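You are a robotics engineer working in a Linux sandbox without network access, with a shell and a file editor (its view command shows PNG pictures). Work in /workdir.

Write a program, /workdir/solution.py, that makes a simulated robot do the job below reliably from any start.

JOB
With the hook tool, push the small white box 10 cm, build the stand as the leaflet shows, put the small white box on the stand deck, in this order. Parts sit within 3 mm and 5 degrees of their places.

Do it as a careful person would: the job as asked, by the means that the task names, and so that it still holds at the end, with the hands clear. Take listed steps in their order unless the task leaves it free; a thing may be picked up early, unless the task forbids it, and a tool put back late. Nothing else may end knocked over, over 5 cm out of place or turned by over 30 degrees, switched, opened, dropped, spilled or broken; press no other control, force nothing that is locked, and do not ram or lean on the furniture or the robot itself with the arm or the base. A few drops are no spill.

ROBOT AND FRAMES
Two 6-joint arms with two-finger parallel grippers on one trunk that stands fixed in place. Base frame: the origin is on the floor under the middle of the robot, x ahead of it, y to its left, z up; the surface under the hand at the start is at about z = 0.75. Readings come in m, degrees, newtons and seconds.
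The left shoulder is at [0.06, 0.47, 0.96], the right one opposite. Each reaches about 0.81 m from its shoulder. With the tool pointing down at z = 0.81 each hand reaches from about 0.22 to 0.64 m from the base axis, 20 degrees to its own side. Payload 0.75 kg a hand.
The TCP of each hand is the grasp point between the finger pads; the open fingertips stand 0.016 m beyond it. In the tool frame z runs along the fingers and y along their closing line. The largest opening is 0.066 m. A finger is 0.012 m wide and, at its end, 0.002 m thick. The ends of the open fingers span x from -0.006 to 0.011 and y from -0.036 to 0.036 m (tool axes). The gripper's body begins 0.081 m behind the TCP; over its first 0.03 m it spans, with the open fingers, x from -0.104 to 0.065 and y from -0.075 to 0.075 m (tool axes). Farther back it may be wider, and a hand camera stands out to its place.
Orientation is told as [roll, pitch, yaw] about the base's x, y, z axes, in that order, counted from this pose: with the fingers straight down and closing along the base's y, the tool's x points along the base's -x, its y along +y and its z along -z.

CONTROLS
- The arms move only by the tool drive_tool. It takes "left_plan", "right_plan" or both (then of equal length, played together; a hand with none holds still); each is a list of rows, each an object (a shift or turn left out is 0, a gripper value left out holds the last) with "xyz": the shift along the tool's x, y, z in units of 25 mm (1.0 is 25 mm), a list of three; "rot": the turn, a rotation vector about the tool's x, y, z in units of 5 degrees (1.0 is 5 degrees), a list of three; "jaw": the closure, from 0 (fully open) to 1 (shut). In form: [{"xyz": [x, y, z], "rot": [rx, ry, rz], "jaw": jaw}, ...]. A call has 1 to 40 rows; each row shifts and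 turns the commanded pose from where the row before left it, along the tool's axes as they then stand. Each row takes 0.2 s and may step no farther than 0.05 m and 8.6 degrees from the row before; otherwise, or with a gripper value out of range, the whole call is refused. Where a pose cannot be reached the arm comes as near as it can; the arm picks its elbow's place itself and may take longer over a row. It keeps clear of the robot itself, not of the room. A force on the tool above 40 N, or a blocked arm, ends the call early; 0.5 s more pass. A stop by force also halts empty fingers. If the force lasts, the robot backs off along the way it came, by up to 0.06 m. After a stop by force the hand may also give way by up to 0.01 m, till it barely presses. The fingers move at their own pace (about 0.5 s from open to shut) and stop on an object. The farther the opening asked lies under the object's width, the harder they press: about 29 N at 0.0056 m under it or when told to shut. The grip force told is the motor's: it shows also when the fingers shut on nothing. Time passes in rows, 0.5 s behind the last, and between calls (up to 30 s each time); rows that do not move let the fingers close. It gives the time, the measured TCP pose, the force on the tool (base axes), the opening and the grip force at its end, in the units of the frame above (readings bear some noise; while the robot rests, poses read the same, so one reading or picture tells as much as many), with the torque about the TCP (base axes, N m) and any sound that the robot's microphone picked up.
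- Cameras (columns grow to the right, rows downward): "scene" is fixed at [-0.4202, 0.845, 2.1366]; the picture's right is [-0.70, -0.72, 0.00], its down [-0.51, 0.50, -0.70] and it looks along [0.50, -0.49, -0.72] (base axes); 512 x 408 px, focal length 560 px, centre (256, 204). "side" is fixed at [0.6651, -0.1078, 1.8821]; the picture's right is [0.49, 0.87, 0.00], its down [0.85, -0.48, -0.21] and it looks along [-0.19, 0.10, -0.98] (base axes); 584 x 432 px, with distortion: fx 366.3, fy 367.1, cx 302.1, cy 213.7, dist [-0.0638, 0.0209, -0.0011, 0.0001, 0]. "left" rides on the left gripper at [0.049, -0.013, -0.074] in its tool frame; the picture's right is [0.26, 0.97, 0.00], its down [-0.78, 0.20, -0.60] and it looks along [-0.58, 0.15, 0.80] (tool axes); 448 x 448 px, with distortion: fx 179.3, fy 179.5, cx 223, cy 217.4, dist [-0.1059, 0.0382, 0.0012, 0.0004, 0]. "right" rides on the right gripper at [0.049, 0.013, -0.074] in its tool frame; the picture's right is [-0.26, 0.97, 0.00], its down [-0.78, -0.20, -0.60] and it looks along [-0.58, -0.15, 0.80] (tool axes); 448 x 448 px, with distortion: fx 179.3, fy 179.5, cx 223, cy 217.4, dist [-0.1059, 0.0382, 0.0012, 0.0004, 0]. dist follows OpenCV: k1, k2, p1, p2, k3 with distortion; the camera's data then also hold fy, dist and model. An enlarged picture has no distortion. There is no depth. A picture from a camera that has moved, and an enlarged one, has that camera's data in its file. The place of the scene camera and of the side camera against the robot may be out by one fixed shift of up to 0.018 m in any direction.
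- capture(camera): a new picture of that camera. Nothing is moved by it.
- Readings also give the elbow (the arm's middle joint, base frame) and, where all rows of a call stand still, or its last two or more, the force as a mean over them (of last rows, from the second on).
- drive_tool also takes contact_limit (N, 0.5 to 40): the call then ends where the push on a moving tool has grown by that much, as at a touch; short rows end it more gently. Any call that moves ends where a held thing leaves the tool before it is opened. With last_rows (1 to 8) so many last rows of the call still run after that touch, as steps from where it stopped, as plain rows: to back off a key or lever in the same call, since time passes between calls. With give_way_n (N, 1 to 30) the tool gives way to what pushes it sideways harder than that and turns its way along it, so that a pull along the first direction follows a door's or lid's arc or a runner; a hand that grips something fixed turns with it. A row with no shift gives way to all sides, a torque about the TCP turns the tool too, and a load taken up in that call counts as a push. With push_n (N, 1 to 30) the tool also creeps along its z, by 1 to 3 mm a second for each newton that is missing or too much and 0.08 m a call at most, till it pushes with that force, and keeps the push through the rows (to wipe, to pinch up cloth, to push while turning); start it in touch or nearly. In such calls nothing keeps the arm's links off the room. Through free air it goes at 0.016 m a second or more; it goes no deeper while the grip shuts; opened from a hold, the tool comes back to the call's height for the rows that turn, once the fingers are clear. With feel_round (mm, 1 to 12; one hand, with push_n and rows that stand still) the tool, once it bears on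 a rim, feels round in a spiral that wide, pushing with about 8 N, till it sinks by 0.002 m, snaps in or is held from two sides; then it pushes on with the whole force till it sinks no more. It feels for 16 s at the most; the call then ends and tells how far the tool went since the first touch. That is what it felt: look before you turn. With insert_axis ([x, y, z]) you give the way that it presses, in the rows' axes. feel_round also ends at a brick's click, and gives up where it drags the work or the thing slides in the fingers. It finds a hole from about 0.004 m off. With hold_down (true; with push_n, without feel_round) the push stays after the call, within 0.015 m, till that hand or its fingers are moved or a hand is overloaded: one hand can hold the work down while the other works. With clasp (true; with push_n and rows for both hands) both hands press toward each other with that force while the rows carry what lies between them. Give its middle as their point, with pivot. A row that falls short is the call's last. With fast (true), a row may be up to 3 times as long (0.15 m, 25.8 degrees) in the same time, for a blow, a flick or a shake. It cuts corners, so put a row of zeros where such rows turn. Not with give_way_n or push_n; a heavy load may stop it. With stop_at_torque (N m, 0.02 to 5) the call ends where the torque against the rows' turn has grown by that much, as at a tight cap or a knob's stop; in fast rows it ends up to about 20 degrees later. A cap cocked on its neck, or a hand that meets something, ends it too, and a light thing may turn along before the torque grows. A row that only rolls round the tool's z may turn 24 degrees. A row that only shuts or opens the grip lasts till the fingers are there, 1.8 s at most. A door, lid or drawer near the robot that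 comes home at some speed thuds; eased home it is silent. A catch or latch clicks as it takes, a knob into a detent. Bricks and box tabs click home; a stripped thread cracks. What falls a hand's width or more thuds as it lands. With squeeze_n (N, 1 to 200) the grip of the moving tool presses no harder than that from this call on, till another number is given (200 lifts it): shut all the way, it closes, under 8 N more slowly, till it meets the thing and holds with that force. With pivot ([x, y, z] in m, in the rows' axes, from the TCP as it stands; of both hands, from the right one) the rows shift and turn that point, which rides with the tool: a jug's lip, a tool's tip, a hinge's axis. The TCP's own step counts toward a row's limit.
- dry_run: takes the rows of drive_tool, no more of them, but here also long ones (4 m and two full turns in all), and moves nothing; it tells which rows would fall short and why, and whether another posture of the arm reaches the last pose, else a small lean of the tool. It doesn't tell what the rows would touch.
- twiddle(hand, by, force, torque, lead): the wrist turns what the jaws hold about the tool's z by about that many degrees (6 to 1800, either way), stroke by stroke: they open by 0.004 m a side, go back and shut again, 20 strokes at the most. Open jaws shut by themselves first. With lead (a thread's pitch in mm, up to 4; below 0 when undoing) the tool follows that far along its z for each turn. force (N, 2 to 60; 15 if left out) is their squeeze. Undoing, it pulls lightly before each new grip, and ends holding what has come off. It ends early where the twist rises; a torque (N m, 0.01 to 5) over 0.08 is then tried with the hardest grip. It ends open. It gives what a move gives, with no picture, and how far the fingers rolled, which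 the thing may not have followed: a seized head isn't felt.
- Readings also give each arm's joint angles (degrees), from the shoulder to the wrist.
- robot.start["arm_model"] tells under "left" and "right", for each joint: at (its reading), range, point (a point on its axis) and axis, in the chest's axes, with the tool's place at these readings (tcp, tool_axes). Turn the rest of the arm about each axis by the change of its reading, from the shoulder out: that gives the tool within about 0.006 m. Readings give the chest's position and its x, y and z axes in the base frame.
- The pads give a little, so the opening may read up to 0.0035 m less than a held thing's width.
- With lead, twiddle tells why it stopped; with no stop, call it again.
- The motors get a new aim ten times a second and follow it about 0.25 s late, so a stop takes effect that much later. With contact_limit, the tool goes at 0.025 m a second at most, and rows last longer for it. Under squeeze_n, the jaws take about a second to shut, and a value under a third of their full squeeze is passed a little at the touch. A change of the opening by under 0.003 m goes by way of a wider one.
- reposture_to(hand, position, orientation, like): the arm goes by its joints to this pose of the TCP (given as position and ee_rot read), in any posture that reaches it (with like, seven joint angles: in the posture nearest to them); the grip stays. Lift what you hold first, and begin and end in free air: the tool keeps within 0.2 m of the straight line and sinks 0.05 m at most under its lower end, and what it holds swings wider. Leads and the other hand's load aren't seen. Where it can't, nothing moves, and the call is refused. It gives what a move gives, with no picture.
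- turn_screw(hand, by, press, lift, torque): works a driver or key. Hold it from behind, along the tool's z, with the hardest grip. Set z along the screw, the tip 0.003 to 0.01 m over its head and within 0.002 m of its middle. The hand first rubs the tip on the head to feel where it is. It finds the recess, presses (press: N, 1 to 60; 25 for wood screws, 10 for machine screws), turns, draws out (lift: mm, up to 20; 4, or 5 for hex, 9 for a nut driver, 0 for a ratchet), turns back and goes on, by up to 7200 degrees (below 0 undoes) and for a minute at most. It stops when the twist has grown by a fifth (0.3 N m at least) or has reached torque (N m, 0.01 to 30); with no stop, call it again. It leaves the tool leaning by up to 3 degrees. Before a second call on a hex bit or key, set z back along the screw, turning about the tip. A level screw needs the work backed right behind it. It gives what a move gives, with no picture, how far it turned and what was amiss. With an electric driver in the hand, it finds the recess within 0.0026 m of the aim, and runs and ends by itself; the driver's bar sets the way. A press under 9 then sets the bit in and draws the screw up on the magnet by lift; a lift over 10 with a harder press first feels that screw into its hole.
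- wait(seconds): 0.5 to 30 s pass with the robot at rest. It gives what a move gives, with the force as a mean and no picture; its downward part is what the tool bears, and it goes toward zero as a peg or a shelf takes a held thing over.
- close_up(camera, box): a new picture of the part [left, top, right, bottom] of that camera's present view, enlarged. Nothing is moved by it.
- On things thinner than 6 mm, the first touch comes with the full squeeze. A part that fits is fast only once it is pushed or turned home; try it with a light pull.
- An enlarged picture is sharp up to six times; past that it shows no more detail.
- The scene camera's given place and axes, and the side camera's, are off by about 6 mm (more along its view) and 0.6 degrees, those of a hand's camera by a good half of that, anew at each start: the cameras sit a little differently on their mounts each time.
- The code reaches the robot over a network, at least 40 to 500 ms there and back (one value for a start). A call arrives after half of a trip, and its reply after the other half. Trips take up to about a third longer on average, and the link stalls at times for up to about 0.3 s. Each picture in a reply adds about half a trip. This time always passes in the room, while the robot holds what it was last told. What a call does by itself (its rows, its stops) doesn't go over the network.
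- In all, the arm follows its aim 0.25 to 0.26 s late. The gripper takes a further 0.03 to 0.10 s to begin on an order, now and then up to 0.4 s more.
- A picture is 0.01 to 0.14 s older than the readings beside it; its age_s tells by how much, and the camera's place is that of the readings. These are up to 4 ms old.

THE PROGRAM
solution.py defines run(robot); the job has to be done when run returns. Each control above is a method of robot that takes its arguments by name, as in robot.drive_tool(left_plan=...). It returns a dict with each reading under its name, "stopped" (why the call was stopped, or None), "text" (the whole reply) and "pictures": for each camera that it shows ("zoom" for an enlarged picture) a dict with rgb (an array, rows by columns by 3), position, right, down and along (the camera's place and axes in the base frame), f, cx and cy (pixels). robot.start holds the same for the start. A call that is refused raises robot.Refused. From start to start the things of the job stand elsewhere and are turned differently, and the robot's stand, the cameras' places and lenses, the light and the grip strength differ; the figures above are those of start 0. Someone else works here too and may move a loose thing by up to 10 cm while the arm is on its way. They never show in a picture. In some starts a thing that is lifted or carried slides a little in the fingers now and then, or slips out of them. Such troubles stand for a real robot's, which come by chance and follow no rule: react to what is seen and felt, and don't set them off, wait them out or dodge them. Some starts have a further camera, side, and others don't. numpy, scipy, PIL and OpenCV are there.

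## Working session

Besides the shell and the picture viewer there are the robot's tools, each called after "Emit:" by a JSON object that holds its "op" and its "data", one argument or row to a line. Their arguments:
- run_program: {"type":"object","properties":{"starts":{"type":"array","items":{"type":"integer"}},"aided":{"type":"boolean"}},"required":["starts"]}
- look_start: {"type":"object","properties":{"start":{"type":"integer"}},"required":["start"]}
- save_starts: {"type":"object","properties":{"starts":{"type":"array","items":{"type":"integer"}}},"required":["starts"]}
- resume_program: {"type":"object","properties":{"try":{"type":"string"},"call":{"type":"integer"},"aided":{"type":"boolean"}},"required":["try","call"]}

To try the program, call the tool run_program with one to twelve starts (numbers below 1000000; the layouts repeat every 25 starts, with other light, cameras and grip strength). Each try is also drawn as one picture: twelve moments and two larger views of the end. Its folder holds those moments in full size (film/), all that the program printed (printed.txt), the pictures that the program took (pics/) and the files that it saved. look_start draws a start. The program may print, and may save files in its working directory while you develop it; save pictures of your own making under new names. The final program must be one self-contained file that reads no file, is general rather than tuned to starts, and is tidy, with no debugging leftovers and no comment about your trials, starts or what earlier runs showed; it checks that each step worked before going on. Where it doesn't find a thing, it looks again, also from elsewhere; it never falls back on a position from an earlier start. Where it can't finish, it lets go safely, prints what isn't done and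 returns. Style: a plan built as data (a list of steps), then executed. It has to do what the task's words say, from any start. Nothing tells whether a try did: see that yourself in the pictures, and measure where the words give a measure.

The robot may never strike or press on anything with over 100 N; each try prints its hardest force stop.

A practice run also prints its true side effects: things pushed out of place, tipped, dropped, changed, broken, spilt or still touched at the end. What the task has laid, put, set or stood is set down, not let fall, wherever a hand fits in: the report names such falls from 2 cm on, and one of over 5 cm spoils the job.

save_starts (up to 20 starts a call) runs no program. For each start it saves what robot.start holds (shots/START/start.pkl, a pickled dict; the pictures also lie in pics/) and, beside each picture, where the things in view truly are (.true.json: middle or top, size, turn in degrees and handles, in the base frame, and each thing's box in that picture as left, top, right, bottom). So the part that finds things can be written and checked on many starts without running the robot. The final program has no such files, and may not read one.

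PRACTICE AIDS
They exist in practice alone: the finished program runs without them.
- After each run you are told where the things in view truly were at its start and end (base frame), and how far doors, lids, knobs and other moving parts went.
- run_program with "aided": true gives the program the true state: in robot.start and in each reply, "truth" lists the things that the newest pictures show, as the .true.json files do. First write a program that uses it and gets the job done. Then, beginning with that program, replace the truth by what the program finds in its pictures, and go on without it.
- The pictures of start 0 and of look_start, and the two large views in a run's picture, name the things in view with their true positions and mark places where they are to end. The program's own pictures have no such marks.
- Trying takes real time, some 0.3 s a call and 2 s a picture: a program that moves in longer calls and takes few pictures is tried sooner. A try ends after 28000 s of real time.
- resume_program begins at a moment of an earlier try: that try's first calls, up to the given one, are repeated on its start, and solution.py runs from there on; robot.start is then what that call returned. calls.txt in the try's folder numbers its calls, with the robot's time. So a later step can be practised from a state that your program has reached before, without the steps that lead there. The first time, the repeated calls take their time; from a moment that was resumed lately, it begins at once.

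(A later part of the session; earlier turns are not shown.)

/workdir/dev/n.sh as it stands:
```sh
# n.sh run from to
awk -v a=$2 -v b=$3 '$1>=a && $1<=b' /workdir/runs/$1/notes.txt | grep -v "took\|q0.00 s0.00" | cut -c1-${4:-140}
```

Emit:
{"op": "run_program", "data": {
  "starts": [25,26,27,32,33,34,36,37,38,39,41,45],
  "aided": true
}}

```text
start 25: the program ran to its end; ended at 748 s after 276 calls; force stops 7, the hardest at 40 N; side effects: none; picture: runs/032_start25/film.png
truly, at the start (base frame, m): hook tool middle [0.719, 0.26, 0.771], turned -87.0 degrees; small white box middle [0.5, 0.175, 0.784], turned -61.0 degrees; stand base middle [0.453, -0.016, 0.764], turned 16.0 degrees; stand deck middle [0.548, -0.272, 0.778], turned 27.0 degrees; stand leg middle [0.468, 0.423, 0.794], turned -85.0 degrees; stand leg middle [0.476, 0.319, 0.794], turned -85.0 degrees; stand leg middle [0.358, 0.414, 0.794], turned -85.0 degrees; stand leg middle [0.366, 0.311, 0.794], turned -85.0 degrees; red marker post middle [0.347, -0.297, 0.787], turned -91.0 degrees; green marker post middle [0.41, -0.167, 0.776], turned -47.0 degrees; blue marker post middle [0.378, -0.51, 0.77], turned -25.0 degrees; stand deck top [0.549, -0.276, 0.77], turned 27.0 degrees; deck tray middle [0.421, -0.358, 0.758], turned -91.0 degrees; leg tray middle [0.417, 0.367, 0.76], turned -85.0 degrees
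truly, at the end (base frame, m): hook tool middle [0.561, 0.321, 0.771], turned 48.0 degrees; small white box middle [0.553, 0.081, 0.784], turned -61.0 degrees; stand base middle [0.453, -0.016, 0.764], turned 16.0 degrees; stand deck middle [0.559, -0.259, 0.777], turned 23.0 degrees; stand leg middle [0.468, 0.423, 0.794], turned -85.0 degrees; stand leg middle [0.476, 0.319, 0.794], turned -85.0 degrees; stand leg middle [0.358, 0.414, 0.794], turned -85.0 degrees; stand leg middle [0.366, 0.311, 0.794], turned -85.0 degrees; red marker post middle [0.347, -0.297, 0.787], turned -91.0 degrees; green marker post middle [0.41, -0.167, 0.776], turned -47.0 degrees; blue marker post middle [0.378, -0.51, 0.77], turned -25.0 degrees; stand deck top [0.559, -0.263, 0.769], turned 23.0 degrees; leg tray middle [0.417, 0.367, 0.76], turned -85.0 degrees; deck tray middle [0.421, -0.358, 0.758], turned -91.0 degrees; table scale tare button middle [0.494, 0.57, 0.769], slid to -0.0 (shut 0.0, open 0.002); table scale middle [0.58, 0.625, 0.759], turned -90.0 degrees
truly, parts that move: table scale tare button slides from 0 (shut) to 2 (open) mm: -0 at the start, -0 to -0 on the way, -0 at the end; test lamp switch turns from -7 (shut) to 7 (open) degrees: 7 at the start, 7 to 7 on the way, 7 at the end
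174 ## drop
177 Trying to push the box with the hook: dropped.
230   STOP 230 stopped (left hand): the force on the tool passed its limit at 40 N (the readings are from after the stop); the commanded pose is now the measured one
231 Trying to push the box with the hook: the left arm was stopped (stopped (left hand): the force on the tool passed its limit at 40 N (the readings are from after the stop); the commanded pose is now th
232   STOP 232 stopped in row 6 (left hand): the force on the tool passed its limit at 40 N (the readings are from after the stop); the commanded pose is now the measured one
234   STOP 234 stopped in row 5 (left hand): the force on the tool passed its limit at 40 N (the readings are from after the stop); the commanded pose is now the measured one
236   STOP 236 stopped in row 6 (left hand): the force on the tool passed its limit at 40 N (the readings are from after the stop); the commanded pose is now the measured one
238   STOP 238 stopped in row 8 (left hand): the force on the tool passed its limit at 40 N (the readings are from after the stop); the commanded pose is now the measured one
240   STOP 240 stopped in row 6 (left hand): the force on the tool passed its limit at 40 N (the readings are from after the stop); the commanded pose is now the measured one
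242   STOP 242 stopped in row 6 (left hand): the force on the tool passed its limit at 40 N (the readings are from after the stop); the commanded pose is now the measured one
259 pushed 106.8
276 Done.
276 calls 276 pics 69 clock 747.6 cpu 147

start 26: the program ran to its end; ended at 579 s after 244 calls; force stops 0; side effects: none; picture: runs/032_start26/film.png
truly, at the start (base frame, m): hook tool middle [0.721, 0.298, 0.771], turned -82.0 degrees; small white box middle [0.453, 0.19, 0.784], turned 93.0 degrees; stand base middle [0.483, -0.102, 0.764], turned -169.0 degrees; stand deck middle [0.446, -0.384, 0.782], turned 10.0 degrees; stand leg middle [0.459, 0.444, 0.794], turned -113.0 degrees; stand leg middle [0.418, 0.348, 0.794], turned -113.0 degrees; stand leg middle [0.358, 0.487, 0.794], turned -113.0 degrees; stand leg middle [0.317, 0.392, 0.794], turned -113.0 degrees; red marker post middle [0.284, -0.284, 0.787], turned -96.0 degrees; green marker post middle [0.216, -0.098, 0.776], turned 77.0 degrees; blue marker post middle [0.284, -0.173, 0.77], turned -171.0 degrees; stand deck top [0.446, -0.388, 0.774], turned 10.0 degrees; deck tray middle [0.353, -0.351, 0.758], turned -96.0 degrees; leg tray middle [0.388, 0.418, 0.76], turned -113.0 degrees
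truly, at the end (base frame, m): hook tool middle [0.705, 0.301, 0.771], turned -82.0 degrees; small white box middle [0.35, 0.185, 0.784], turned 93.0 degrees; stand base middle [0.483, -0.102, 0.764], turned -169.0 degrees; stand deck middle [0.446, -0.384, 0.782], turned 10.0 degrees; stand leg middle [0.459, 0.444, 0.794], turned -113.0 degrees; stand leg middle [0.418, 0.348, 0.794], turned -113.0 degrees; stand leg middle [0.358, 0.487, 0.794], turned -113.0 degrees; stand leg middle [0.317, 0.392, 0.794], turned -113.0 degrees; red marker post middle [0.284, -0.284, 0.787], turned -96.0 degrees; green marker post middle [0.216, -0.098, 0.776], turned 77.0 degrees; blue marker post middle [0.284, -0.173, 0.77], turned -171.0 degrees; stand deck top [0.446, -0.388, 0.774], turned 10.0 degrees; leg tray middle [0.388, 0.418, 0.76], turned -113.0 degrees; deck tray middle [0.353, -0.351, 0.758], turned -96.0 degrees; table scale tare button middle [0.444, 0.62, 0.769], slid to -0.0 (shut 0.0, open 0.002); table scale middle [0.53, 0.675, 0.759], turned -90.0 degrees
truly, parts that move: table scale tare button slides from 0 (shut) to 2 (open) mm: -0 at the start, -0 to -0 on the way, -0 at the end; test lamp switch turns from -7 (shut) to 7 (open) degrees: 7 at the start, 7 to 7 on the way, 7 at the end
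158 ## drop
161 Trying to push the box with the hook: dropped.
208 pushed 103.3
244 Done.
244 calls 244 pics 66 clock 578.6 cpu 142

start 27: the program ran to its end; ended at 593 s after 251 calls; force stops 0; side effects: none; picture: runs/032_start27/film.png
truly, at the start (base frame, m): hook tool middle [0.683, 0.312, 0.771], turned -84.0 degrees; small white box middle [0.705, 0.267, 0.784], turned -101.0 degrees; stand base middle [0.446, -0.104, 0.764], turned -56.0 degrees; stand deck middle [0.463, -0.345, 0.782], turned -30.0 degrees; stand leg middle [0.408, 0.468, 0.794], turned -83.0 degrees; stand leg middle [0.419, 0.365, 0.794], turned -83.0 degrees; stand leg middle [0.298, 0.456, 0.794], turned -83.0 degrees; stand leg middle [0.31, 0.352, 0.794], turned -83.0 degrees; red marker post middle [0.285, -0.286, 0.787], turned -84.0 degrees; green marker post middle [0.313, -0.092, 0.776], turned 10.0 degrees; blue marker post middle [0.29, -0.346, 0.774], turned -6.0 degrees; stand deck top [0.46, -0.349, 0.774], turned -30.0 degrees; deck tray middle [0.365, -0.339, 0.758], turned -84.0 degrees
truly, at the end (base frame, m): hook tool middle [0.623, 0.316, 0.771], turned -107.0 degrees; small white box middle [0.599, 0.281, 0.784], turned -97.0 degrees; stand base middle [0.446, -0.104, 0.764], turned -56.0 degrees; stand deck middle [0.463, -0.345, 0.782], turned -30.0 degrees; stand leg middle [0.408, 0.468, 0.794], turned -76.0 degrees; stand leg middle [0.419, 0.365, 0.794], turned -83.0 degrees; stand leg middle [0.298, 0.456, 0.794], turned -83.0 degrees; stand leg middle [0.31, 0.352, 0.794], turned -83.0 degrees; red marker post middle [0.285, -0.286, 0.787], turned -84.0 degrees; green marker post middle [0.313, -0.092, 0.776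], turned 10.0 degrees; blue marker post middle [0.29, -0.346, 0.774], turned -6.0 degrees; stand deck top [0.46, -0.349, 0.774], turned -30.0 degrees; leg tray middle [0.359, 0.41, 0.76], turned -83.0 degrees; deck tray middle [0.365, -0.339, 0.758], turned -84.0 degrees; table scale tare button middle [0.444, 0.62, 0.769], slid to -0.0 (shut 0.0, open 0.002); table scale middle [0.53, 0.675, 0.759], turned -90.0 degrees
truly, parts that move: table scale tare button slides from 0 (shut) to 2 (open) mm: -0 at the start, -0 to -0 on the way, -0 at the end; test lamp switch turns from -7 (shut) to 7 (open) degrees: 7 at the start, 7 to 7 on the way, 7 at the end
159 ## drop
162 Trying to push the box with the hook: dropped.
215 pushed 106.1
251 Done.
251 calls 251 pics 66 clock 593.1 cpu 146

start 32: the program ran to its end; ended at 515 s after 229 calls; force stops 0; side effects: none; picture: runs/032_start32/film.png
truly, at the start (base frame, m): hook tool middle [0.66, 0.228, 0.771], turned -90.0 degrees; small white box middle [0.734, 0.319, 0.784], turned -80.0 degrees; stand base middle [0.47, -0.002, 0.764], turned -88.0 degrees; stand deck middle [0.393, -0.416, 0.78], turned -60.0 degrees; stand leg middle [0.435, 0.469, 0.794], turned -81.0 degrees; stand leg middle [0.451, 0.367, 0.794], turned -81.0 degrees; stand leg middle [0.326, 0.453, 0.794], turned -81.0 degrees; stand leg middle [0.342, 0.35, 0.794], turned -81.0 degrees; red marker post middle [0.304, -0.272, 0.787], turned -94.0 degrees; green marker post middle [0.316, -0.097, 0.776], turned -11.0 degrees; blue marker post middle [0.243, -0.135, 0.77], turned 6.0 degrees; stand deck top [0.389, -0.418, 0.772], turned -60.0 degrees; leg tray middle [0.388, 0.41, 0.76], turned -81.0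 degrees; deck tray middle [0.375, -0.336, 0.758], turned -94.0 degrees; box stand leaflet middle [0.705, -0.246, 0.883], turned -86.0 degrees
truly, at the end (base frame, m): hook tool middle [0.604, 0.103, 0.771], turned -173.0 degrees; small white box middle [0.628, 0.304, 0.784], turned -82.0 degrees; stand base middle [0.47, -0.002, 0.764], turned -88.0 degrees; stand deck middle [0.393, -0.416, 0.78], turned -60.0 degrees; stand leg middle [0.435, 0.469, 0.794], turned -81.0 degrees; stand leg middle [0.451, 0.367, 0.794], turned -81.0 degrees; stand leg middle [0.326, 0.453, 0.794], turned -81.0 degrees; stand leg middle [0.342, 0.35, 0.794], turned -81.0 degrees; red marker post middle [0.304, -0.272, 0.787], turned -94.0 degrees; green marker post middle [0.316, -0.097, 0.776], turned -11.0 degrees; blue marker post middle [0.243, -0.135, 0.77], turned 6.0 degrees; stand deck top [0.389, -0.418, 0.772], turned -60.0 degrees; leg tray middle [0.388, 0.41, 0.76], turned -81.0 degrees; deck tray middle [0.375, -0.336, 0.758], turned -94.0 degrees; table scale tare button middle [0.444, 0.62, 0.769], slid to -0.0 (shut 0.0, open 0.002); table scale middle [0.53, 0.675, 0.759], turned -90.0 degrees
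truly, parts that move: table scale tare button slides from 0 (shut) to 2 (open) mm: -0 at the start, -0 to -0 on the way, -0 at the end
152 ## drop
155 Trying to push the box with the hook: dropped.
199 pushed 107.1
229 Done.
229 calls 229 pics 63 clock 515.4 cpu 132

start 33: the program ran to its end; ended at 634 s after 243 calls; force stops 0; side effects: none; picture: runs/032_start33/film.png
truly, at the start (base frame, m): hook tool middle [0.714, 0.298, 0.771], turned -77.0 degrees; small white box middle [0.702, 0.343, 0.784], turned -124.0 degrees; stand base middle [0.465, -0.026, 0.764], turned -104.0 degrees; stand deck middle [0.452, -0.275, 0.78], turned -6.0 degrees; stand leg middle [0.417, 0.487, 0.794], turned -92.0 degrees; stand leg middle [0.413, 0.383, 0.794], turned -92.0 degrees; stand leg middle [0.307, 0.49, 0.794], turned -92.0 degrees; stand leg middle [0.303, 0.386, 0.794], turned -92.0 degrees; red marker post middle [0.288, -0.306, 0.787], turned -89.0 degrees; green marker post middle [0.319, -0.331, 0.78], turned 170.0 degrees; blue marker post middle [0.388, -0.159, 0.77], turned -32.0 degrees; stand deck top [0.452, -0.279, 0.772], turned -6.0 degrees; leg tray middle [0.36, 0.436, 0.76], turned -92.0 degrees; deck tray middle [0.363, -0.365, 0.758], turned -89.0 degrees
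truly, at the end (base frame, m): hook tool middle [0.625, 0.336, 0.771], turned -89.0 degrees; small white box middle [0.644, 0.256, 0.784], turned -124.0 degrees; stand base middle [0.465, -0.026, 0.764], turned -104.0 degrees; stand deck middle [0.452, -0.275, 0.78], turned -6.0 degrees; stand leg middle [0.417, 0.487, 0.794], turned -92.0 degrees; stand leg middle [0.413, 0.383, 0.794], turned -92.0 degrees; stand leg middle [0.307, 0.49, 0.794], turned -92.0 degrees; stand leg middle [0.303, 0.386, 0.794], turned -92.0 degrees; red marker post middle [0.288, -0.306, 0.787], turned -89.0 degrees; green marker post middle [0.319, -0.331, 0.78], turned 170.0 degrees; blue marker post middle [0.388, -0.159, 0.77], turned -32.0 degrees; stand deck top [0.452, -0.279, 0.772], turned -6.0 degrees; leg tray middle [0.36, 0.436, 0.76], turned -92.0 degrees; deck tray middle [0.363, -0.365, 0.758], turned -89.0 degrees; table scale tare button middle [0.444, 0.62, 0.769], slid to -0.0 (shut 0.0, open 0.002); table scale middle [0.53, 0.675, 0.759], turned -90.0 degrees
truly, parts that move: table scale tare button slides from 0 (shut) to 2 (open) mm: -0 at the start, -0 to -0 on the way, -0 at the end; test lamp switch turns from -7 (shut) to 7 (open) degrees: 7 at the start, 7 to 7 on the way, 7 at the end
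157 ## drop
160 Trying to push the box with the hook: dropped.
209 pushed 106.6
243 Done.
243 calls 243 pics 65 clock 634.0 cpu 147

start 34: the program ran to its end; ended at 538 s after 238 calls; force stops 1, the hardest at 40 N; side effects: none; picture: runs/032_start34/film.png
truly, at the start (base frame, m): hook tool middle [0.7, 0.157, 0.771], turned -78.0 degrees; small white box middle [0.728, 0.272, 0.784], turned -59.0 degrees; stand base middle [0.426, 0.01, 0.764], turned -169.0 degrees; stand deck middle [0.507, -0.403, 0.777], turned 135.0 degrees; stand leg middle [0.445, 0.368, 0.794], turned -98.0 degrees; stand leg middle [0.43, 0.265, 0.794], turned -98.0 degrees; stand leg middle [0.336, 0.384, 0.794], turned -98.0 degrees; stand leg middle [0.321, 0.281, 0.794], turned -98.0 degrees; red marker post middle [0.292, -0.345, 0.787], turned -94.0 degrees; green marker post middle [0.248, -0.137, 0.776], turned 126.0 degrees; blue marker post middle [0.34, -0.169, 0.77], turned 169.0 degrees; stand deck top [0.509, -0.4, 0.769], turned 135.0 degrees; leg tray middle [0.383, 0.324, 0.76], turned -98.0 degrees; deck tray middle [0.362, -0.41, 0.758], turned -94.0 degrees
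truly, at the end (base frame, m): hook tool middle [0.458, 0.091, 0.771], turned 174.0 degrees; small white box middle [0.65, 0.342, 0.784], turned -44.0 degrees; stand base middle [0.426, 0.01, 0.764], turned -169.0 degrees; stand deck middle [0.507, -0.403, 0.777], turned 135.0 degrees; stand leg middle [0.445, 0.368, 0.794], turned -98.0 degrees; stand leg middle [0.43, 0.265, 0.794], turned -98.0 degrees; stand leg middle [0.336, 0.384, 0.794], turned -98.0 degrees; stand leg middle [0.321, 0.281, 0.794], turned -98.0 degrees; red marker post middle [0.292, -0.345, 0.787], turned -94.0 degrees; green marker post middle [0.248, -0.137, 0.776], turned 126.0 degrees; blue marker post middle [0.34, -0.169, 0.77], turned 169.0 degrees; stand deck top [0.509, -0.4, 0.769], turned 135.0 degrees; deck tray middle [0.362, -0.41, 0.758], turned -94.0 degrees; table scale tare button middle [0.444, 0.52, 0.769], slid to -0.0 (shut 0.0, open 0.002); leg tray middle [0.383, 0.324, 0.76], turned -98.0 degrees; table scale middle [0.53, 0.575, 0.759], turned -90.0 degrees
truly, parts that move: table scale tare button slides from 0 (shut) to 2 (open) mm: -0 at the start, -0 to -0 on the way, -0 at the end
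154 ## drop
157 Trying to push the box with the hook: dropped.
198   STOP 198 stopped in row 6 (left hand): the force on the tool passed its limit at 40 N (the readings are from after the stop); the commanded pose is now the measured one
207 pushed 105.1
238 Done.
238 calls 238 pics 63 clock 538.0 cpu 123

start 36: the program ran to its end; ended at 616 s after 266 calls; force stops 0; side effects: none; picture: runs/032_start36/film.png
truly, at the start (base frame, m): hook tool middle [0.72, 0.246, 0.771], turned -77.0 degrees; small white box middle [0.406, 0.204, 0.784], turned -106.0 degrees; stand base middle [0.42, -0.005, 0.764], turned -78.0 degrees; stand deck middle [0.514, -0.379, 0.777], turned -29.0 degrees; stand leg middle [0.433, 0.463, 0.794], turned -87.0 degrees; stand leg middle [0.439, 0.359, 0.794], turned -87.0 degrees; stand leg middle [0.323, 0.456, 0.794], turned -87.0 degrees; stand leg middle [0.329, 0.352, 0.794], turned -87.0 degrees; red marker post middle [0.285, -0.31, 0.787], turned -84.0 degrees; green marker post middle [0.376, -0.244, 0.776], turned -7.0 degrees; blue marker post middle [0.376, -0.186, 0.77], turned 165.0 degrees; stand deck top [0.511, -0.382, 0.769], turned -29.0 degrees; leg tray middle [0.381, 0.408, 0.76], turned -87.0 degrees; deck tray middle [0.367, -0.361, 0.758], turned -84.0 degrees; table scale tare button middle [0.444, 0.62, 0.769], slid to -0.0 (shut 0.0, open 0.002); box stand leaflet middle [0.746, -0.238, 0.883], turned -89.0 degrees
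truly, at the end (base frame, m): hook tool middle [0.716, 0.284, 0.771], turned -53.0 degrees; small white box middle [0.544, 0.193, 0.784], turned -128.0 degrees; stand base middle [0.42, -0.005, 0.764], turned -78.0 degrees; stand deck middle [0.514, -0.379, 0.777], turned -29.0 degrees; stand leg middle [0.433, 0.463, 0.794], turned -87.0 degrees; stand leg middle [0.439, 0.359, 0.794], turned -86.0 degrees; stand leg middle [0.323, 0.456, 0.794], turned -87.0 degrees; stand leg middle [0.329, 0.353, 0.794], turned -87.0 degrees; red marker post middle [0.285, -0.31, 0.787], turned -84.0 degrees; green marker post middle [0.376, -0.244, 0.776], turned -7.0 degrees; blue marker post middle [0.376, -0.186, 0.77], turned 165.0 degrees; stand deck top [0.511, -0.382, 0.769], turned -29.0 degrees; leg tray middle [0.381, 0.408, 0.76], turned -87.0 degrees; deck tray middle [0.367, -0.361, 0.758], turned -84.0 degrees; table scale tare button middle [0.444, 0.62, 0.769], slid to -0.0 (shut 0.0, open 0.002); table scale middle [0.53, 0.675, 0.759], turned -90.0 degrees
truly, parts that move: table scale tare button slides from 0 (shut) to 2 (open) mm: -0 at the start, -0 to -0 on the way, -0 at the end
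164 ## drop
167 Trying to push the box with the hook: dropped.
232 pushed 108.7
266 Done.
266 calls 266 pics 72 clock 616.1 cpu 129

start 37: the program ran to its end; ended at 598 s after 248 calls; force stops 0; side effects: none; picture: runs/032_start37/film.png
truly, at the start (base frame, m): hook tool middle [0.718, 0.279, 0.771], turned -85.0 degrees; small white box middle [0.691, 0.42, 0.784], turned -83.0 degrees; stand base middle [0.42, -0.045, 0.764], turned 124.0 degrees; stand deck middle [0.428, -0.239, 0.78], turned -167.0 degrees; stand leg middle [0.445, 0.458, 0.794], turned -100.0 degrees; stand leg middle [0.427, 0.356, 0.794], turned -100.0 degrees; stand leg middle [0.337, 0.478, 0.794], turned -100.0 degrees; stand leg middle [0.318, 0.376, 0.794], turned -100.0 degrees; red marker post middle [0.29, -0.27, 0.787], turned -90.0 degrees; green marker post middle [0.303, -0.36, 0.78], turned -100.0 degrees; blue marker post middle [0.277, -0.197, 0.758], turned 140.0 degrees; stand deck top [0.427, -0.236, 0.771], turned -167.0 degrees; deck tray middle [0.365, -0.33, 0.758], turned -90.0 degrees; leg tray middle [0.382, 0.417, 0.76], turned -100.0 degrees; box stand leaflet middle [0.702, -0.257, 0.883], turned -103.0 degrees
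truly, at the end (base frame, m): hook tool middle [0.656, 0.19, 0.771], turned -120.0 degrees; small white box middle [0.586, 0.414, 0.784], turned -86.0 degrees; stand base middle [0.42, -0.045, 0.764], turned 124.0 degrees; stand deck middle [0.428, -0.239, 0.78], turned -167.0 degrees; stand leg middle [0.445, 0.458, 0.794], turned -100.0 degrees; stand leg middle [0.427, 0.356, 0.794], turned -100.0 degrees; stand leg middle [0.337, 0.478, 0.794], turned -100.0 degrees; stand leg middle [0.318, 0.376, 0.794], turned -100.0 degrees; red marker post middle [0.29, -0.27, 0.787], turned -90.0 degrees; green marker post middle [0.303, -0.36, 0.78], turned -100.0 degrees; blue marker post middle [0.277, -0.197, 0.758], turned 140.0 degrees; stand deck top [0.427, -0.236, 0.771], turned -167.0 degrees; leg tray middle [0.382, 0.417, 0.76], turned -100.0 degrees; deck tray middle [0.365, -0.33, 0.758], turned -90.0 degrees; table scale tare button middle [0.444, 0.62, 0.769], slid to -0.0 (shut 0.0, open 0.002); table scale middle [0.53, 0.675, 0.759], turned -90.0 degrees
truly, parts that move: table scale tare button slides from 0 (shut) to 2 (open) mm: -0 at the start, -0 to -0 on the way, -0 at the end
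153 ## drop
156 Trying to push the box with the hook: dropped.
212 pushed 106.4
248 Done.
248 calls 248 pics 67 clock 597.5 cpu 140

start 38: the program ran to its end; ended at 637 s after 260 calls; force stops 0; side effects: none; picture: runs/032_start38/film.png
truly, at the start (base frame, m): hook tool middle [0.722, 0.257, 0.771], turned -84.0 degrees; small white box middle [0.73, 0.286, 0.784], turned -72.0 degrees; stand base middle [0.414, -0.014, 0.764], turned -5.0 degrees; stand deck middle [0.506, -0.271, 0.777], turned -134.0 degrees; stand leg middle [0.415, 0.485, 0.794], turned -91.0 degrees; stand leg middle [0.413, 0.381, 0.794], turned -91.0 degrees; stand leg middle [0.305, 0.487, 0.794], turned -91.0 degrees; stand leg middle [0.303, 0.383, 0.794], turned -91.0 degrees; red marker post middle [0.293, -0.249, 0.787], turned -93.0 degrees; green marker post middle [0.363, -0.263, 0.78], turned 42.0 degrees; blue marker post middle [0.275, -0.443, 0.77], turned 51.0 degrees; stand deck top [0.502, -0.268, 0.769], turned -134.0 degrees; deck tray middle [0.364, -0.313, 0.758], turned -93.0 degrees; leg tray middle [0.359, 0.434, 0.76], turned -91.0 degrees
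truly, at the end (base frame, m): hook tool middle [0.632, 0.256, 0.771], turned -83.0 degrees; small white box middle [0.633, 0.243, 0.784], turned -72.0 degrees; stand base middle [0.414, -0.014, 0.764], turned -5.0 degrees; stand deck middle [0.506, -0.271, 0.777], turned -134.0 degrees; stand leg middle [0.415, 0.485, 0.794], turned -91.0 degrees; stand leg middle [0.413, 0.381, 0.794], turned -91.0 degrees; stand leg middle [0.305, 0.487, 0.794], turned -91.0 degrees; stand leg middle [0.303, 0.383, 0.794], turned -91.0 degrees; red marker post middle [0.293, -0.249, 0.787], turned -93.0 degrees; green marker post middle [0.363, -0.263, 0.78], turned 42.0 degrees; blue marker post middle [0.275, -0.443, 0.77], turned 51.0 degrees; stand deck top [0.502, -0.268, 0.769], turned -134.0 degrees; leg tray middle [0.359, 0.434, 0.76], turned -91.0 degrees; deck tray middle [0.364, -0.313, 0.758], turned -93.0 degrees; table scale tare button middle [0.444, 0.62, 0.769], slid to -0.0 (shut 0.0, open 0.002); table scale middle [0.53, 0.675, 0.759], turned -90.0 degrees
truly, parts that move: table scale tare button slides from 0 (shut) to 2 (open) mm: -0 at the start, -0 to -0 on the way, -0 at the end; test lamp switch turns from -7 (shut) to 7 (open) degrees: 7 at the start, 7 to 7 on the way, 7 at the end
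174 ## drop
177 Trying to push the box with the hook: dropped.
224 pushed 108.2
260 Done.
260 calls 260 pics 70 clock 636.5 cpu 154

start 39: the program ran to its end; ended at 609 s after 247 calls; force stops 0; side effects: none; picture: runs/032_start39/film.png
truly, at the start (base frame, m): hook tool middle [0.695, 0.256, 0.771], turned -79.0 degrees; small white box middle [0.754, 0.388, 0.784], turned -69.0 degrees; stand base middle [0.404, -0.093, 0.764], turned 33.0 degrees; stand deck middle [0.456, -0.304, 0.782], turned 143.0 degrees; stand leg middle [0.426, 0.473, 0.794], turned -84.0 degrees; stand leg middle [0.437, 0.369, 0.794], turned -84.0 degrees; stand leg middle [0.316, 0.462, 0.794], turned -84.0 degrees; stand leg middle [0.327, 0.358, 0.794], turned -84.0 degrees; red marker post middle [0.318, -0.26, 0.787], turned -96.0 degrees; green marker post middle [0.21, -0.074, 0.776], turned 40.0 degrees; blue marker post middle [0.236, -0.358, 0.77], turned -46.0 degrees; stand deck top [0.459, -0.301, 0.774], turned 143.0 degrees; leg tray middle [0.377, 0.416, 0.76], turned -84.0 degrees; deck tray middle [0.386, -0.328, 0.758], turned -96.0 degrees; box stand leaflet middle [0.699, -0.246, 0.883], turned -97.0 degrees
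truly, at the end (base frame, m): hook tool middle [0.658, 0.194, 0.771], turned -90.0 degrees; small white box middle [0.717, 0.486, 0.784], turned -70.0 degrees; stand base middle [0.404, -0.093, 0.764], turned 33.0 degrees; stand deck middle [0.456, -0.304, 0.782], turned 143.0 degrees; stand leg middle [0.426, 0.473, 0.794], turned -84.0 degrees; stand leg middle [0.437, 0.369, 0.794], turned -84.0 degrees; stand leg middle [0.316, 0.462, 0.794], turned -84.0 degrees; stand leg middle [0.327, 0.358, 0.794], turned -76.0 degrees; red marker post middle [0.318, -0.26, 0.787], turned -96.0 degrees; green marker post middle [0.21, -0.074, 0.776], turned 40.0 degrees; blue marker post middle [0.236, -0.358, 0.77], turned -46.0 degrees; stand deck top [0.459, -0.301, 0.774], turned 143.0 degrees; leg tray middle [0.377, 0.416, 0.76], turned -84.0 degrees; deck tray middle [0.386, -0.328, 0.758], turned -96.0 degrees; table scale tare button middle [0.444, 0.62, 0.769], slid to -0.0 (shut 0.0, open 0.002); table scale middle [0.53, 0.675, 0.759], turned -90.0 degrees
truly, parts that move: table scale tare button slides from 0 (shut) to 2 (open) mm: -0 at the start, -0 to -0 on the way, -0 at the end
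162 ## drop
165 Trying to push the box with the hook: dropped.
207 pushed 105.7
247 Done.
247 calls 247 pics 66 clock 609.2 cpu 152

start 41: the program ran to its end; ended at 717 s after 299 calls; force stops 0; side effects: none; picture: runs/032_start41/film.png
truly, at the start (base frame, m): hook tool middle [0.699, 0.343, 0.771], turned -79.0 degrees; small white box middle [0.442, 0.222, 0.784], turned 135.0 degrees; stand base middle [0.393, 0.061, 0.764], turned -16.0 degrees; stand deck middle [0.42, -0.199, 0.782], turned -85.0 degrees; stand leg middle [0.431, 0.528, 0.794], turned -99.0 degrees; stand leg middle [0.416, 0.425, 0.794], turned -99.0 degrees; stand leg middle [0.322, 0.544, 0.794], turned -99.0 degrees; stand leg middle [0.307, 0.441, 0.794], turned -99.0 degrees; red marker post middle [0.304, -0.187, 0.787], turned -85.0 degrees; green marker post middle [0.373, -0.425, 0.776], turned 82.0 degrees; blue marker post middle [0.223, -0.39, 0.77], turned 16.0 degrees; stand deck top [0.416, -0.2, 0.774], turned -85.0 degrees; deck tray middle [0.384, -0.24, 0.758], turned -85.0 degrees; leg tray middle [0.369, 0.484, 0.76], turned -99.0 degrees; table scale tare button middle [0.444, 0.67, 0.769], slid to -0.0 (shut 0.0, open 0.002); box stand leaflet middle [0.707, -0.22, 0.883], turned -90.0 degrees
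truly, at the end (base frame, m): hook tool middle [0.7, 0.345, 0.771], turned -78.0 degrees; small white box middle [0.362, 0.293, 0.784], turned 137.0 degrees; stand base middle [0.393, 0.061, 0.764], turned -16.0 degrees; stand deck middle [0.42, -0.199, 0.782], turned -85.0 degrees; stand leg middle [0.431, 0.527, 0.794], turned -99.0 degrees; stand leg middle [0.416, 0.425, 0.794], turned -101.0 degrees; stand leg middle [0.322, 0.544, 0.794], turned -99.0 degrees; stand leg middle [0.289, 0.409, 0.774], turned -2.0 degrees; red marker post middle [0.304, -0.187, 0.787], turned -85.0 degrees; green marker post middle [0.373, -0.425, 0.776], turned 82.0 degrees; blue marker post middle [0.223, -0.39, 0.77], turned 16.0 degrees; stand deck top [0.416, -0.2, 0.774], turned -85.0 degrees; leg tray middle [0.369, 0.484, 0.76], turned -99.0 degrees; table scale tare button middle [0.444, 0.67, 0.769], slid to -0.0 (shut 0.0, open 0.002); deck tray middle [0.384, -0.24, 0.758], turned -85.0 degrees; table scale middle [0.53, 0.725, 0.759], turned -90.0 degrees
truly, parts that move: table scale tare button slides from 0 (shut) to 2 (open) mm: -0 at the start, -0 to -0 on the way, -0 at the end; test lamp switch turns from -7 (shut) to 7 (open) degrees: 7 at the start, 7 to 7 on the way, 7 at the end; tracker power switch turns from -7 (shut) to 7 (open) degrees: -7 at the start, -7 to -7 on the way, -7 at the end
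200 ## drop
203 Trying to push the box with the hook: dropped.
250 pushed 107.3
299 Done.
299 calls 299 pics 85 clock 716.7 cpu 203

start 45: the program ran to its end; ended at 894 s after 341 calls; force stops 5, the hardest at 40 N; side effects: none; picture: runs/032_start45/film.png
truly, at the start (base frame, m): hook tool middle [0.751, 0.241, 0.771], turned -83.0 degrees; small white box middle [0.745, 0.339, 0.784], turned -74.0 degrees; stand base middle [0.506, 0.026, 0.764], turned -5.0 degrees; stand deck middle [0.475, -0.464, 0.779], turned 94.0 degrees; stand leg middle [0.479, 0.405, 0.794], turned -97.0 degrees; stand leg middle [0.467, 0.301, 0.794], turned -97.0 degrees; stand leg middle [0.37, 0.417, 0.794], turned -97.0 degrees; stand leg middle [0.358, 0.314, 0.794], turned -97.0 degrees; red marker post middle [0.339, -0.308, 0.787], turned -88.0 degrees; green marker post middle [0.361, -0.207, 0.776], turned -30.0 degrees; blue marker post middle [0.27, -0.517, 0.77], turned 106.0 degrees; stand deck top [0.479, -0.463, 0.771], turned 94.0 degrees; deck tray middle [0.417, -0.364, 0.758], turned -88.0 degrees; leg tray middle [0.419, 0.359, 0.76], turned -97.0 degrees
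truly, at the end (base frame, m): hook tool middle [0.665, 0.151, 0.771], turned -154.0 degrees; small white box middle [0.637, 0.343, 0.784], turned -89.0 degrees; stand base middle [0.506, 0.026, 0.764], turned -5.0 degrees; stand deck middle [0.475, -0.464, 0.779], turned 94.0 degrees; stand leg middle [0.479, 0.404, 0.794], turned -89.0 degrees; stand leg middle [0.467, 0.301, 0.794], turned -97.0 degrees; stand leg middle [0.37, 0.417, 0.794], turned -97.0 degrees; stand leg middle [0.348, 0.311, 0.798], turned -63.0 degrees; red marker post middle [0.339, -0.308, 0.787], turned -88.0 degrees; green marker post middle [0.361, -0.207, 0.776], turned -30.0 degrees; blue marker post middle [0.27, -0.517, 0.77], turned 106.0 degrees; stand deck top [0.479, -0.463, 0.771], turned 94.0 degrees; leg tray middle [0.418, 0.359, 0.76], turned -97.0 degrees; deck tray middle [0.417, -0.364, 0.758], turned -88.0 degrees; table scale tare button middle [0.494, 0.57, 0.769], slid to -0.0 (shut 0.0, open 0.002); table scale middle [0.58, 0.625, 0.759], turned -90.0 degrees
truly, parts that move: table scale tare button slides from 0 (shut) to 2 (open) mm: -0 at the start, -0 to -0 on the way, -0 at the end
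166 ## drop
169 Trying to push the box with the hook: dropped.
222 pushed 108.7
226   STOP 226 stopped in row 4 (left hand): the force on the tool passed its limit at 40 N (the readings are from after the stop); the commanded pose is now the measured one
228   STOP 228 stopped in row 4 (left hand): the force on the tool passed its limit at 40 N (the readings are from after the stop); the commanded pose is now the measured one
230   STOP 230 stopped in row 4 (left hand): the force on the tool passed its limit at 40 N (the readings are from after the stop); the commanded pose is now the measured one
232   STOP 232 stopped in row 5 (left hand): the force on the tool passed its limit at 40 N (the readings are from after the stop); the commanded pose is now the measured one
233 Trying to lay the hook down: the left arm was stopped (stopped in row 5 (left hand): the force on the tool passed its limit at 40 N (the readings are from after the stop); the commanded pose is now th
235   STOP 235 stopped in row 5 (left hand): the force on the tool passed its limit at 40 N (the readings are from after the stop); the commanded pose is now the measured one
341 Done.
341 calls 341 pics 93 clock 893.6 cpu 268
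```

```bash
cd /workdir; cp bak/solution_031.py solution.py; cat src/50_arm.py; bash dev/n.sh 032_start25 170 280 170; cat dev/c.py
```

```text
# ---------------------------------------------------------------- the arms

UPPER_ARM, FOREARM, HAND = np.array([0.06, 0, 0.3]), 0.3, 0.1998
DOWN = np.diag([-1.0, 1.0, -1.0])
WIDEST = 0.066
JOINT_RANGE = np.array([[-150, -60, 26, -150, 16, -168], [150, 68, 165, 150, 120, 168]]) * DEG
STIFFNESS = np.array([43, 265, 227, 10, 37, 10])
FRICTION = np.array([[-0.12, -0.39, -0.62, -0.2, -0.2, -0.2], [0.12, 0.3, -0.08, 0.2, 0.1, 0.2]]) * DEG
SLACK = 0.08 * DEG
SAG_PER_REACH = np.array([[0, -4.15, 0, 0, 0, 0], [0, -1.18, 0, 0, 0, 0]]) * DEG
FINGER_BALLS = np.array([(x, y, z, radius) for xs, y, z, radius in [
    ((0, 6), 1.5, 14, 2), ((-2, 6), 3.5, 7, 3), ((-4, 7), 5, 0, 4), ((-6, 8), 8, -10, 5.5),
    ((-8, 8), 11, -22, 8), ((-10, 10), 17, -40, 12), ((-12, 4), 24, -62, 17)] for x in xs]) / 1000
BODY_BALLS = np.array([(x, y, -100, 21) for x in (-18, 18) for y in (-56, -28, 0, 28, 56)]
                      + [(x, y, -100, 22) for x in (-84, -55) for y in (-15, 15)]
                      + [(56, -12, -90, 26), (56, 12, -90, 26), (-55, 0, -135, 42), (0, 0, -140, 48)]) / 1000


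def attitude(yaw, tilt=0.0, roll=0.0):
    """Tool axes with the fingers tilted from straight down toward yaw, then rolled sideways."""
    return turn(yaw * Z) @ turn(roll * X) @ turn(-tilt * Y) @ DOWN


def eased(count):
    """Shares of a way, one for each row, that start and end softly."""
    return (1 - np.cos(np.pi * np.arange(1, count + 1) / count)) / 2


class Link:
    """The robot, its latest readings and whether a part was last heard to click home rather than come loose."""

    def __init__(self, robot):
        self.robot, self.readings, self.clicked = robot, dict(robot.start), False

    def call(self, control, **arguments):
        try:
            reply = getattr(self.robot, control)(**arguments)
        except self.robot.Refused as refusal:
            raise Failed(f"{control} was refused: {refusal}") from refusal
        self.readings.update(reply)
        for sound in re.findall(r"snap|click|pop", str(reply.get("heard"))):
            self.clicked = sound != "pop"
        return reply


class Arm:
    """One arm. True joint angles are those read plus offsets; aim is the pose last commanded."""

    def __init__(self, link, side):
        self.link, self.side = link, side
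        self.sign = 1 if side == "left" else -1
        self.shoulder = np.array([0.06, 0.47 * self.sign, 0.96])
        self.lens = link.robot.start["pictures"][side]
        axes = Rotation.from_matrix(np.array([self.lens[key] for key in ("right", "down", "along")]).T).as_matrix()
        self.nominal_mount = self.mount = inverse(self.reading) @ pose(self.lens["position"], axes)
        self.offsets, self.lean, self.trim = np.zeros(6), np.zeros(6), np.zeros(3)
        self.aim = self.reading
        self.load, self.grip, self.hold = None, None, None

    def read(self, name):
        return self.link.readings[f"{self.side}_{name}"]

    @property
    def reading(self):
        return pose(self.read("position"), Rotation.from_euler("xyz", self.read("ee_rot"), True).as_matrix() @ DOWN)

    @property
    def joints(self):
        return self.backward(self.reading) + self.offsets

    @property
    def tool(self):
        return self.forward(self.joints)

    @property
    def opening(self):
        return self.read("grip_width")

    @property
    def holds(self):
        return self.load is not None and abs(self.opening - self.grip.width) < 0.006

    def links(self, joints):
        """The elbow, the wrist and the tool's pose."""
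        waist = turn(joints[0] * Z)
        forearm = waist @ turn((joints[1] + joints[2]) * Y)
        elbow = self.shoulder + waist @ turn(joints[1] * Y) @ UPPER_ARM
        wrist = elbow + FOREARM * forearm[:, 2]
        axes = forearm @ turn(joints[3] * Z) @ turn(joints[4] * Y) @ turn(joints[5] * Z)
        return elbow, wrist, pose(wrist + HAND * axes[:, 2], axes)

    def forward(self, joints):
        return self.links(joints)[2]

    def backward(self, tool):
        """The joint angles for a pose of the tool; beyond reach, those of the outstretched arm."""
        wrist = tool[:3, 3] - HAND * tool[:3, 2] - self.shoulder
        span, upper, crook = length(wrist), length(UPPER_ARM), np.arctan2(UPPER_ARM[0], UPPER_ARM[2])
        lift = np.arccos(np.clip((upper ** 2 + span ** 2 - FOREARM ** 2) / (2 * upper * span), -1, 1))
        bend = np.arccos(np.clip((span ** 2 - upper ** 2 - FOREARM ** 2) / (2 * upper * FOREARM), -1, 1))
        arm = bearing(wrist), np.arccos(wrist[2] / span) - lift - crook, bend + crook
        rest = (turn(arm[0] * Z) @ turn((arm[1] + arm[2]) * Y)).T @ tool[:3, :3]
        return np.r_[arm, bearing(rest[:, 2]), np.arccos(min(rest[2, 2], 1)), np.arctan2(rest[2, 1], -rest[2, 0])]

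    def leeway(self, tool):
        """How far the joints stay from the ends of their range at a pose; below zero it is out of reach."""
        read = self.backward(tool) - self.offsets
        return min((read - JOINT_RANGE[0]).min(), (JOINT_RANGE[1] - read).min())

    def raised(self, joints, height):
        """Joint angles with the tool lifted to a height, and drawn in where the arm is too short for that."""
        _, wrist, tool = self.links(joints)
        lift = (height - tool[2, 3]) * Z
        if lift[2] <= 0:
            return joints
        wrist = wrist + lift - self.shoulder
        excess = max(0, length(wrist[:2]) - np.sqrt(0.59 ** 2 - wrist[2] ** 2))
        return np.clip(self.backward(shifted(tool, lift - excess * heading(bearing(wrist)))), *JOINT_RANGE)

    def balls(self, joints, opening=None):
        """Centres and radii of balls that cover the hand and the arm."""
        finger = FINGER_BALLS + (0, (self.opening if opening is None else opening) / 2, 0, 0)
        hand = np.vstack([finger, finger * (1, -1, 1, 1), BODY_BALLS])
        elbow, wrist, tool = self.links(joints)
        arm = np.linspace(wrist, elbow, 6)
        return np.vstack([np.c_[place(tool, hand[:, :3]), hand[:, 3]], np.c_[arm, [0.045] * len(arm)]])

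    def lag(self, joints):
        """How far each motor has to aim beyond its joint, against sag and friction, for the way that it leans."""
        reach = length((place(self.forward(joints), -HAND / 2 * Z) - self.shoulder)[:2])
        falling, rising = FRICTION + reach * SAG_PER_REACH
        return (rising + falling + self.lean * (rising - falling)) / 2

    def strain(self, force, point):
        """How far each motor has to aim beyond its joint for the tool to exert a force at a point."""
        joints = self.joints
        local = place(inverse(self.forward(joints)), point)
        levers = np.array([place(self.forward(joints + 1e-6 * d), local) - point for d in np.eye(6)]) / 1e-6
        return levers @ force / STIFFNESS

    def rows(self, path, strain=0.0):
        """The rows that lead the joints along a path; the first takes up the friction."""
        rows, before = [], self.joints
        self.lean = (path[min(2, len(path) - 1)] - before) / SLACK
        for joints in [before, *path]:
            self.lean = np.clip(self.lean + (joints - before) / SLACK * (len(path) > 1), -1, 1)
            rows += self.rows_to(shifted(self.forward(joints - self.offsets + self.lag(joints) + strain), self.trim))
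            before = joints
        return rows

    def rows_to(self, aim):
        start, way = self.aim, untwist(inverse(self.aim) @ aim)
        count, rows = 1 + int(max(length(way[:3]) / 0.048, length(way[3:]) / (8.4 * DEG))), []
        for index in range(count):
            goal = between(start, aim, (index + 1) / count)
            step, self.aim = untwist(inverse(self.aim) @ goal), goal
            rows.append({"xyz": (step[:3] / 0.025).tolist(), "rot": (step[3:] / (5 * DEG)).tolist()})
        return rows

    def drive(self, rows, **options):
        for first in range(0, len(rows), 40):
            self.heed(self.link.call("drive_tool", **{f"{self.side}_plan": rows[first:first + 40]}, **options))

    def heed(self, reply):
        """After a move that was cut short, aim at where the arm has got to."""
        if reply["stopped"] or "out of reach" in reply["text"]:
            self.aim = self.reading
            self.command()
            raise Failed(f"the {self.side} arm was stopped ({reply['stopped'] or 'out of reach'})")

    def follow(self, path, rests=0):
        """Lead the joints along a path; an outstretched arm, whose friction can trip the force stop, then goes on."""
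        for last in (False, False, False, True):
            try:
                return self.drive(self.rows(path) + [{}] * rests)
            except Failed as trouble:
                if last or "force" not in str(trouble) or self.joints[2] > 58 * DEG:
                    raise
                path = path[length(path - self.joints).argmin():]

    def glide(self, goal, pace=0.01):
        """Move the tool straight to a pose, with steps of about pace."""
        start = self.tool
        way = untwist(inverse(start) @ goal)
        count = 2 + int(max(length(way[:3]), 0.2 * length(way[3:])) / pace)
        path = [between(start, goal, share) for share in eased(count)]
        if min(map(self.leeway, path)) < -8 * DEG:
            raise Failed(f"the {self.side} arm can't reach that far")
        self.follow([self.backward(tool) for tool in path], rests=1)

    def rise(self, height, pace=0.01):
        self.glide(self.forward(self.raised(self.joints, self.tool[2, 3] + height)), pace)

    def nudge(self, goal):
        """Make a small move as an absolute command, which is finer than rows, and let the arm come to rest."""
        rows = self.rows([self.backward(goal)])
        if not self.anchor():
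            self.drive(rows)
        self.link.call("wait", seconds=0.5)

    def settle(self, goal, tolerance, points=((0, 0, 0),)):
        """Take out what friction and load have left of the way to a pose, as judged at points of the tool."""
        for attempt in range(5):
            self.nudge(goal)
            misses = place(goal, points) - place(self.tool, points)
            worst, miss = length(misses * (1, 1, 0.5)).max(), misses.mean(0)
            if worst < tolerance + 0.0001 * attempt:
                return
            self.trim = np.clip(self.trim + 0.8 * miss - 0.6 * miss.clip(-0.0008, 0.0008), -0.01, 0.01)
        if worst > tolerance + 0.002:
            raise Failed(f"the {self.side} hand doesn't get to its place")

    def open_to(self, opening):
        self.drive([{"jaw": float(np.clip(1 - opening / WIDEST, 0, 1))}, {}])

    def shut(self, squeeze):
        self.drive([{"jaw": 1.0}] + [{}] * 4, squeeze_n=squeeze)

    def press(self, goal, force, point):
        """Aim at a pose, and so far beyond it that a point of the tool bears down with a force."""
        self.drive(self.rows([self.backward(goal)], self.strain(-force * Z, point)) + [{}])

    def command(self):
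        """Command the present aim as an absolute pose; returns the reply, or None if that is refused."""
        angles = Rotation.from_matrix(self.aim[:3, :3] @ DOWN).as_euler("xyz", True)
        with contextlib.suppress(Failed):
            return self.link.call("reposture_to", hand=self.side, position=self.aim[:3, 3].tolist(),
                                  orientation=angles.tolist(), like=list(self.read("joint angles")))

    def anchor(self):
        """Command the present aim anew, since rows only add to it; tells whether that was possible."""
        reply = self.command()
        if reply:
            self.heed(reply)
        return bool(reply)

    def picture(self, points):
        """An enlarged picture of the place of some points."""
        tool, lens = self.tool, self.lens
        local = place(inverse(tool @ self.mount), points)
        slopes = (local[:, :2] / np.maximum(local[:, 2:], 0.01)).clip(-1.5, 1.5)
        spread = (slopes ** 2).sum(1, keepdims=True)
        bent = slopes * (1 + lens["dist"][0] * spread + lens["dist"][1] * spread ** 2)
        size = min(lens["rgb"].shape[:2])
        pixels = (bent * lens["f"] + (lens["cx"], lens["cy"])).clip(0, size)
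        half = np.clip(np.ptp(pixels, axis=0).max() / 2 + 6, size / 9, size / 2)
        middle = np.clip((pixels.min(0) + pixels.max(0)) / 2, half, size - half)
        box = [int(edge) for edge in np.r_[middle - half, middle + half]]
        shot = self.link.call("close_up", camera=self.side, box=box)["pictures"]["zoom"]
        return Picture(shot, tool @ self.mount, [(finger_blinds(self.opening), tool)])
172 p50 hold l hook q0.81 w38.3 [0.6 0.5 6.5 0.2 -9.8 0.1] err[-4.9 1.4 4.3] y-63 t32
173 p51 sight l box q0.83 s0.57 ok at [495.7 176.7 749.8] [0.2 0.3 29.6] d[0.2 -0.3 0.8] err[-4.1 1.7 -0.2] y-61 t0
174 ## drop
177 Trying to push the box with the hook: dropped.
177 release hook at [342.3 172.8 869.0] [0.0 -23.5 -60.3] w0.0
183 p52 seek hook at [511.9 47.5]: 1
186 p53 sight l hook q0.88 s1.00 ok at [351.7 154.4 775.7] [1.4 -3.6 -56.8] d[-0.3 -0.3 0.6] err[-4.5 1.2 0.7] y-57 t4
189 p54 sight l box q0.84 s1.00 ok at [496.3 176.9 750.2] [-0.0 -0.1 29.3] d[0.5 0.1 0.3] err[-3.8 1.9 0.2] y-61 t0
192 p55 sight l hook q0.94 s1.00 ok at [351.8 155.0 776.0] [1.1 -3.5 -56.7] d[0.0 0.6 0.3] err[-4.2 2.1 0.3] y-57 t4
192 take hook l17 leeway 22
196 p56 sight l hook q0.90 s0.51 ok at [352.6 155.5 774.9] [1.0 -3.7 -56.8] d[0.8 0.5 -1.1] err[-3.8 2.1 -0.1] y-57 t4
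204 settle 3 nudges, miss [-0.2 -0.1 0.1 0.1 -0.3 -0.3]
207 p57 hold l hook q0.80 w38.9 [0.3 -0.1 0.5 0.1 -0.5 -0.2] err[-4.0 2.2 -0.5] y-57 t3
210 p58 hold l hook q0.88 w38.9 [-0.0 0.0 -0.1 -0.3 -0.3 0.2] err[-4.0 1.7 1.0] y-61 t16
211 p59 sight l box q0.60 s0.39 ok at [495.5 177.3 749.6] [-0.0 -0.2 29.4] d[-0.8 0.4 -0.5] err[-4.6 2.3 -0.4] y-61 t0
221 settle 4 nudges, miss [-1.5 -0.1 -0.0 -0.1 -0.8 0.1]
223 p60 sight l box q0.01 s0.03 NO at [513.8 102.0 750.0] [0.0 -0.0 63.5] d[-23.5 -1.3 0.4] 
226 p61 sight r box q0.29 s0.90 ok at [550.6 108.2 750.1] [-0.1 -0.0 83.6] d[13.3 4.9 0.5] err[-4.4 3.3 0.1] y-60 t0
230   STOP 230 stopped (left hand): the force on the tool passed its limit at 40 N (the readings are from after the stop); the commanded pose is now the measured one
231 Trying to push the box with the hook: the left arm was stopped (stopped (left hand): the force on the tool passed its limit at 40 N (the readings are from after the s
232   STOP 232 stopped in row 6 (left hand): the force on the tool passed its limit at 40 N (the readings are from after the stop); the commanded pose is now the measured
234   STOP 234 stopped in row 5 (left hand): the force on the tool passed its limit at 40 N (the readings are from after the stop); the commanded pose is now the measured
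236   STOP 236 stopped in row 6 (left hand): the force on the tool passed its limit at 40 N (the readings are from after the stop); the commanded pose is now the measured
238   STOP 238 stopped in row 8 (left hand): the force on the tool passed its limit at 40 N (the readings are from after the stop); the commanded pose is now the measured
240   STOP 240 stopped in row 6 (left hand): the force on the tool passed its limit at 40 N (the readings are from after the stop); the commanded pose is now the measured
242   STOP 242 stopped in row 6 (left hand): the force on the tool passed its limit at 40 N (the readings are from after the stop); the commanded pose is now the measured
249 p62 hold l hook q0.79 w38.9 [0.1 -0.0 0.2 0.7 0.1 -0.1] err[-3.6 1.8 0.2] y48 t1
252 settle 1 nudges, miss [-0.1 0.2 -1.3 0.2 0.1 0.1]
253 release hook at [480.5 112.3 773.4] [-0.3 -0.1 48.1] w38.9
259 p63 sight l box q0.77 s1.00 ok at [548.3 83.7 749.3] [0.1 -0.1 29.8] d[0.8 -1.4 -0.7] err[-4.8 2.6 -0.7] y-61 t0
259 pushed 106.8
259 == lay the hook down (713 s)
259 == relook (713 s)
262 p64 sight l base q0.91 s1.00 ok at [449.7 -14.1 750.1] [0.1 -0.1 16.0] d[0.1 -0.1 0.1] err[-3.3 1.8 1.5] y16 t0
265 p65 sight l leg q0.87 s0.85 ok at [464.7 422.6 755.7] [-2.5 -0.9 -0.5] d[0.8 -3.7 -0.2] err[-3.9 1.3 -0.2] y-85 t0
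268 p66 sight l leg q0.81 s0.86 ok at [472.1 319.3 755.9] [-2.6 -0.3 -0.4] d[-0.5 -3.6 -0.3] err[-4.1 2.0 -0.0] y-85 t0
271 p67 sight l leg q0.86 s0.82 ok at [362.9 310.6 755.7] [-2.3 -1.3 -0.2] d[1.5 -4.0 -1.3] err[-4.0 1.2 -0.2] y-85 t0
274 p68 sight l leg q0.82 s0.86 ok at [355.3 414.6 755.9] [-1.8 -1.9 -0.9] d[1.0 -3.1 -0.1] err[-3.9 1.9 -0.0] y-85 t0
274 == clear the hands (740 s)
276 Done.
276 calls 276 pics 69 clock 747.6 cpu 147
import sys; sys.path.insert(0,'/workdir/dev')
from lib import *
r=Run(sys.argv[1]); h={'l':'left','r':'right'}[sys.argv[2]]; a=fake_arm(h); I=lambda v:np.round(v).astype(int)
for k in range(int(sys.argv[3])-1,int(sys.argv[4])):
    c=r.calls[k]
    if h+'_plan' in c['kw'] or c['kw'].get('hand')==h:
        A=c['arms'][h]; print(k+1,c['name'][:5],len(c['kw'].get(h+'_plan',[])),np.round(A['tool'][:3,3]*1e3,1).tolist(),'aim-read',I((A['aim']-reading(c['r'],h))[:3,3]*1e3),'F',I(c['r'][h+'_ft_force']),'q',I(a.backward(reading(c['r'],h))/DEG),'w%.1f'%(c['r'][h+'_grip_width']*1e3))
```

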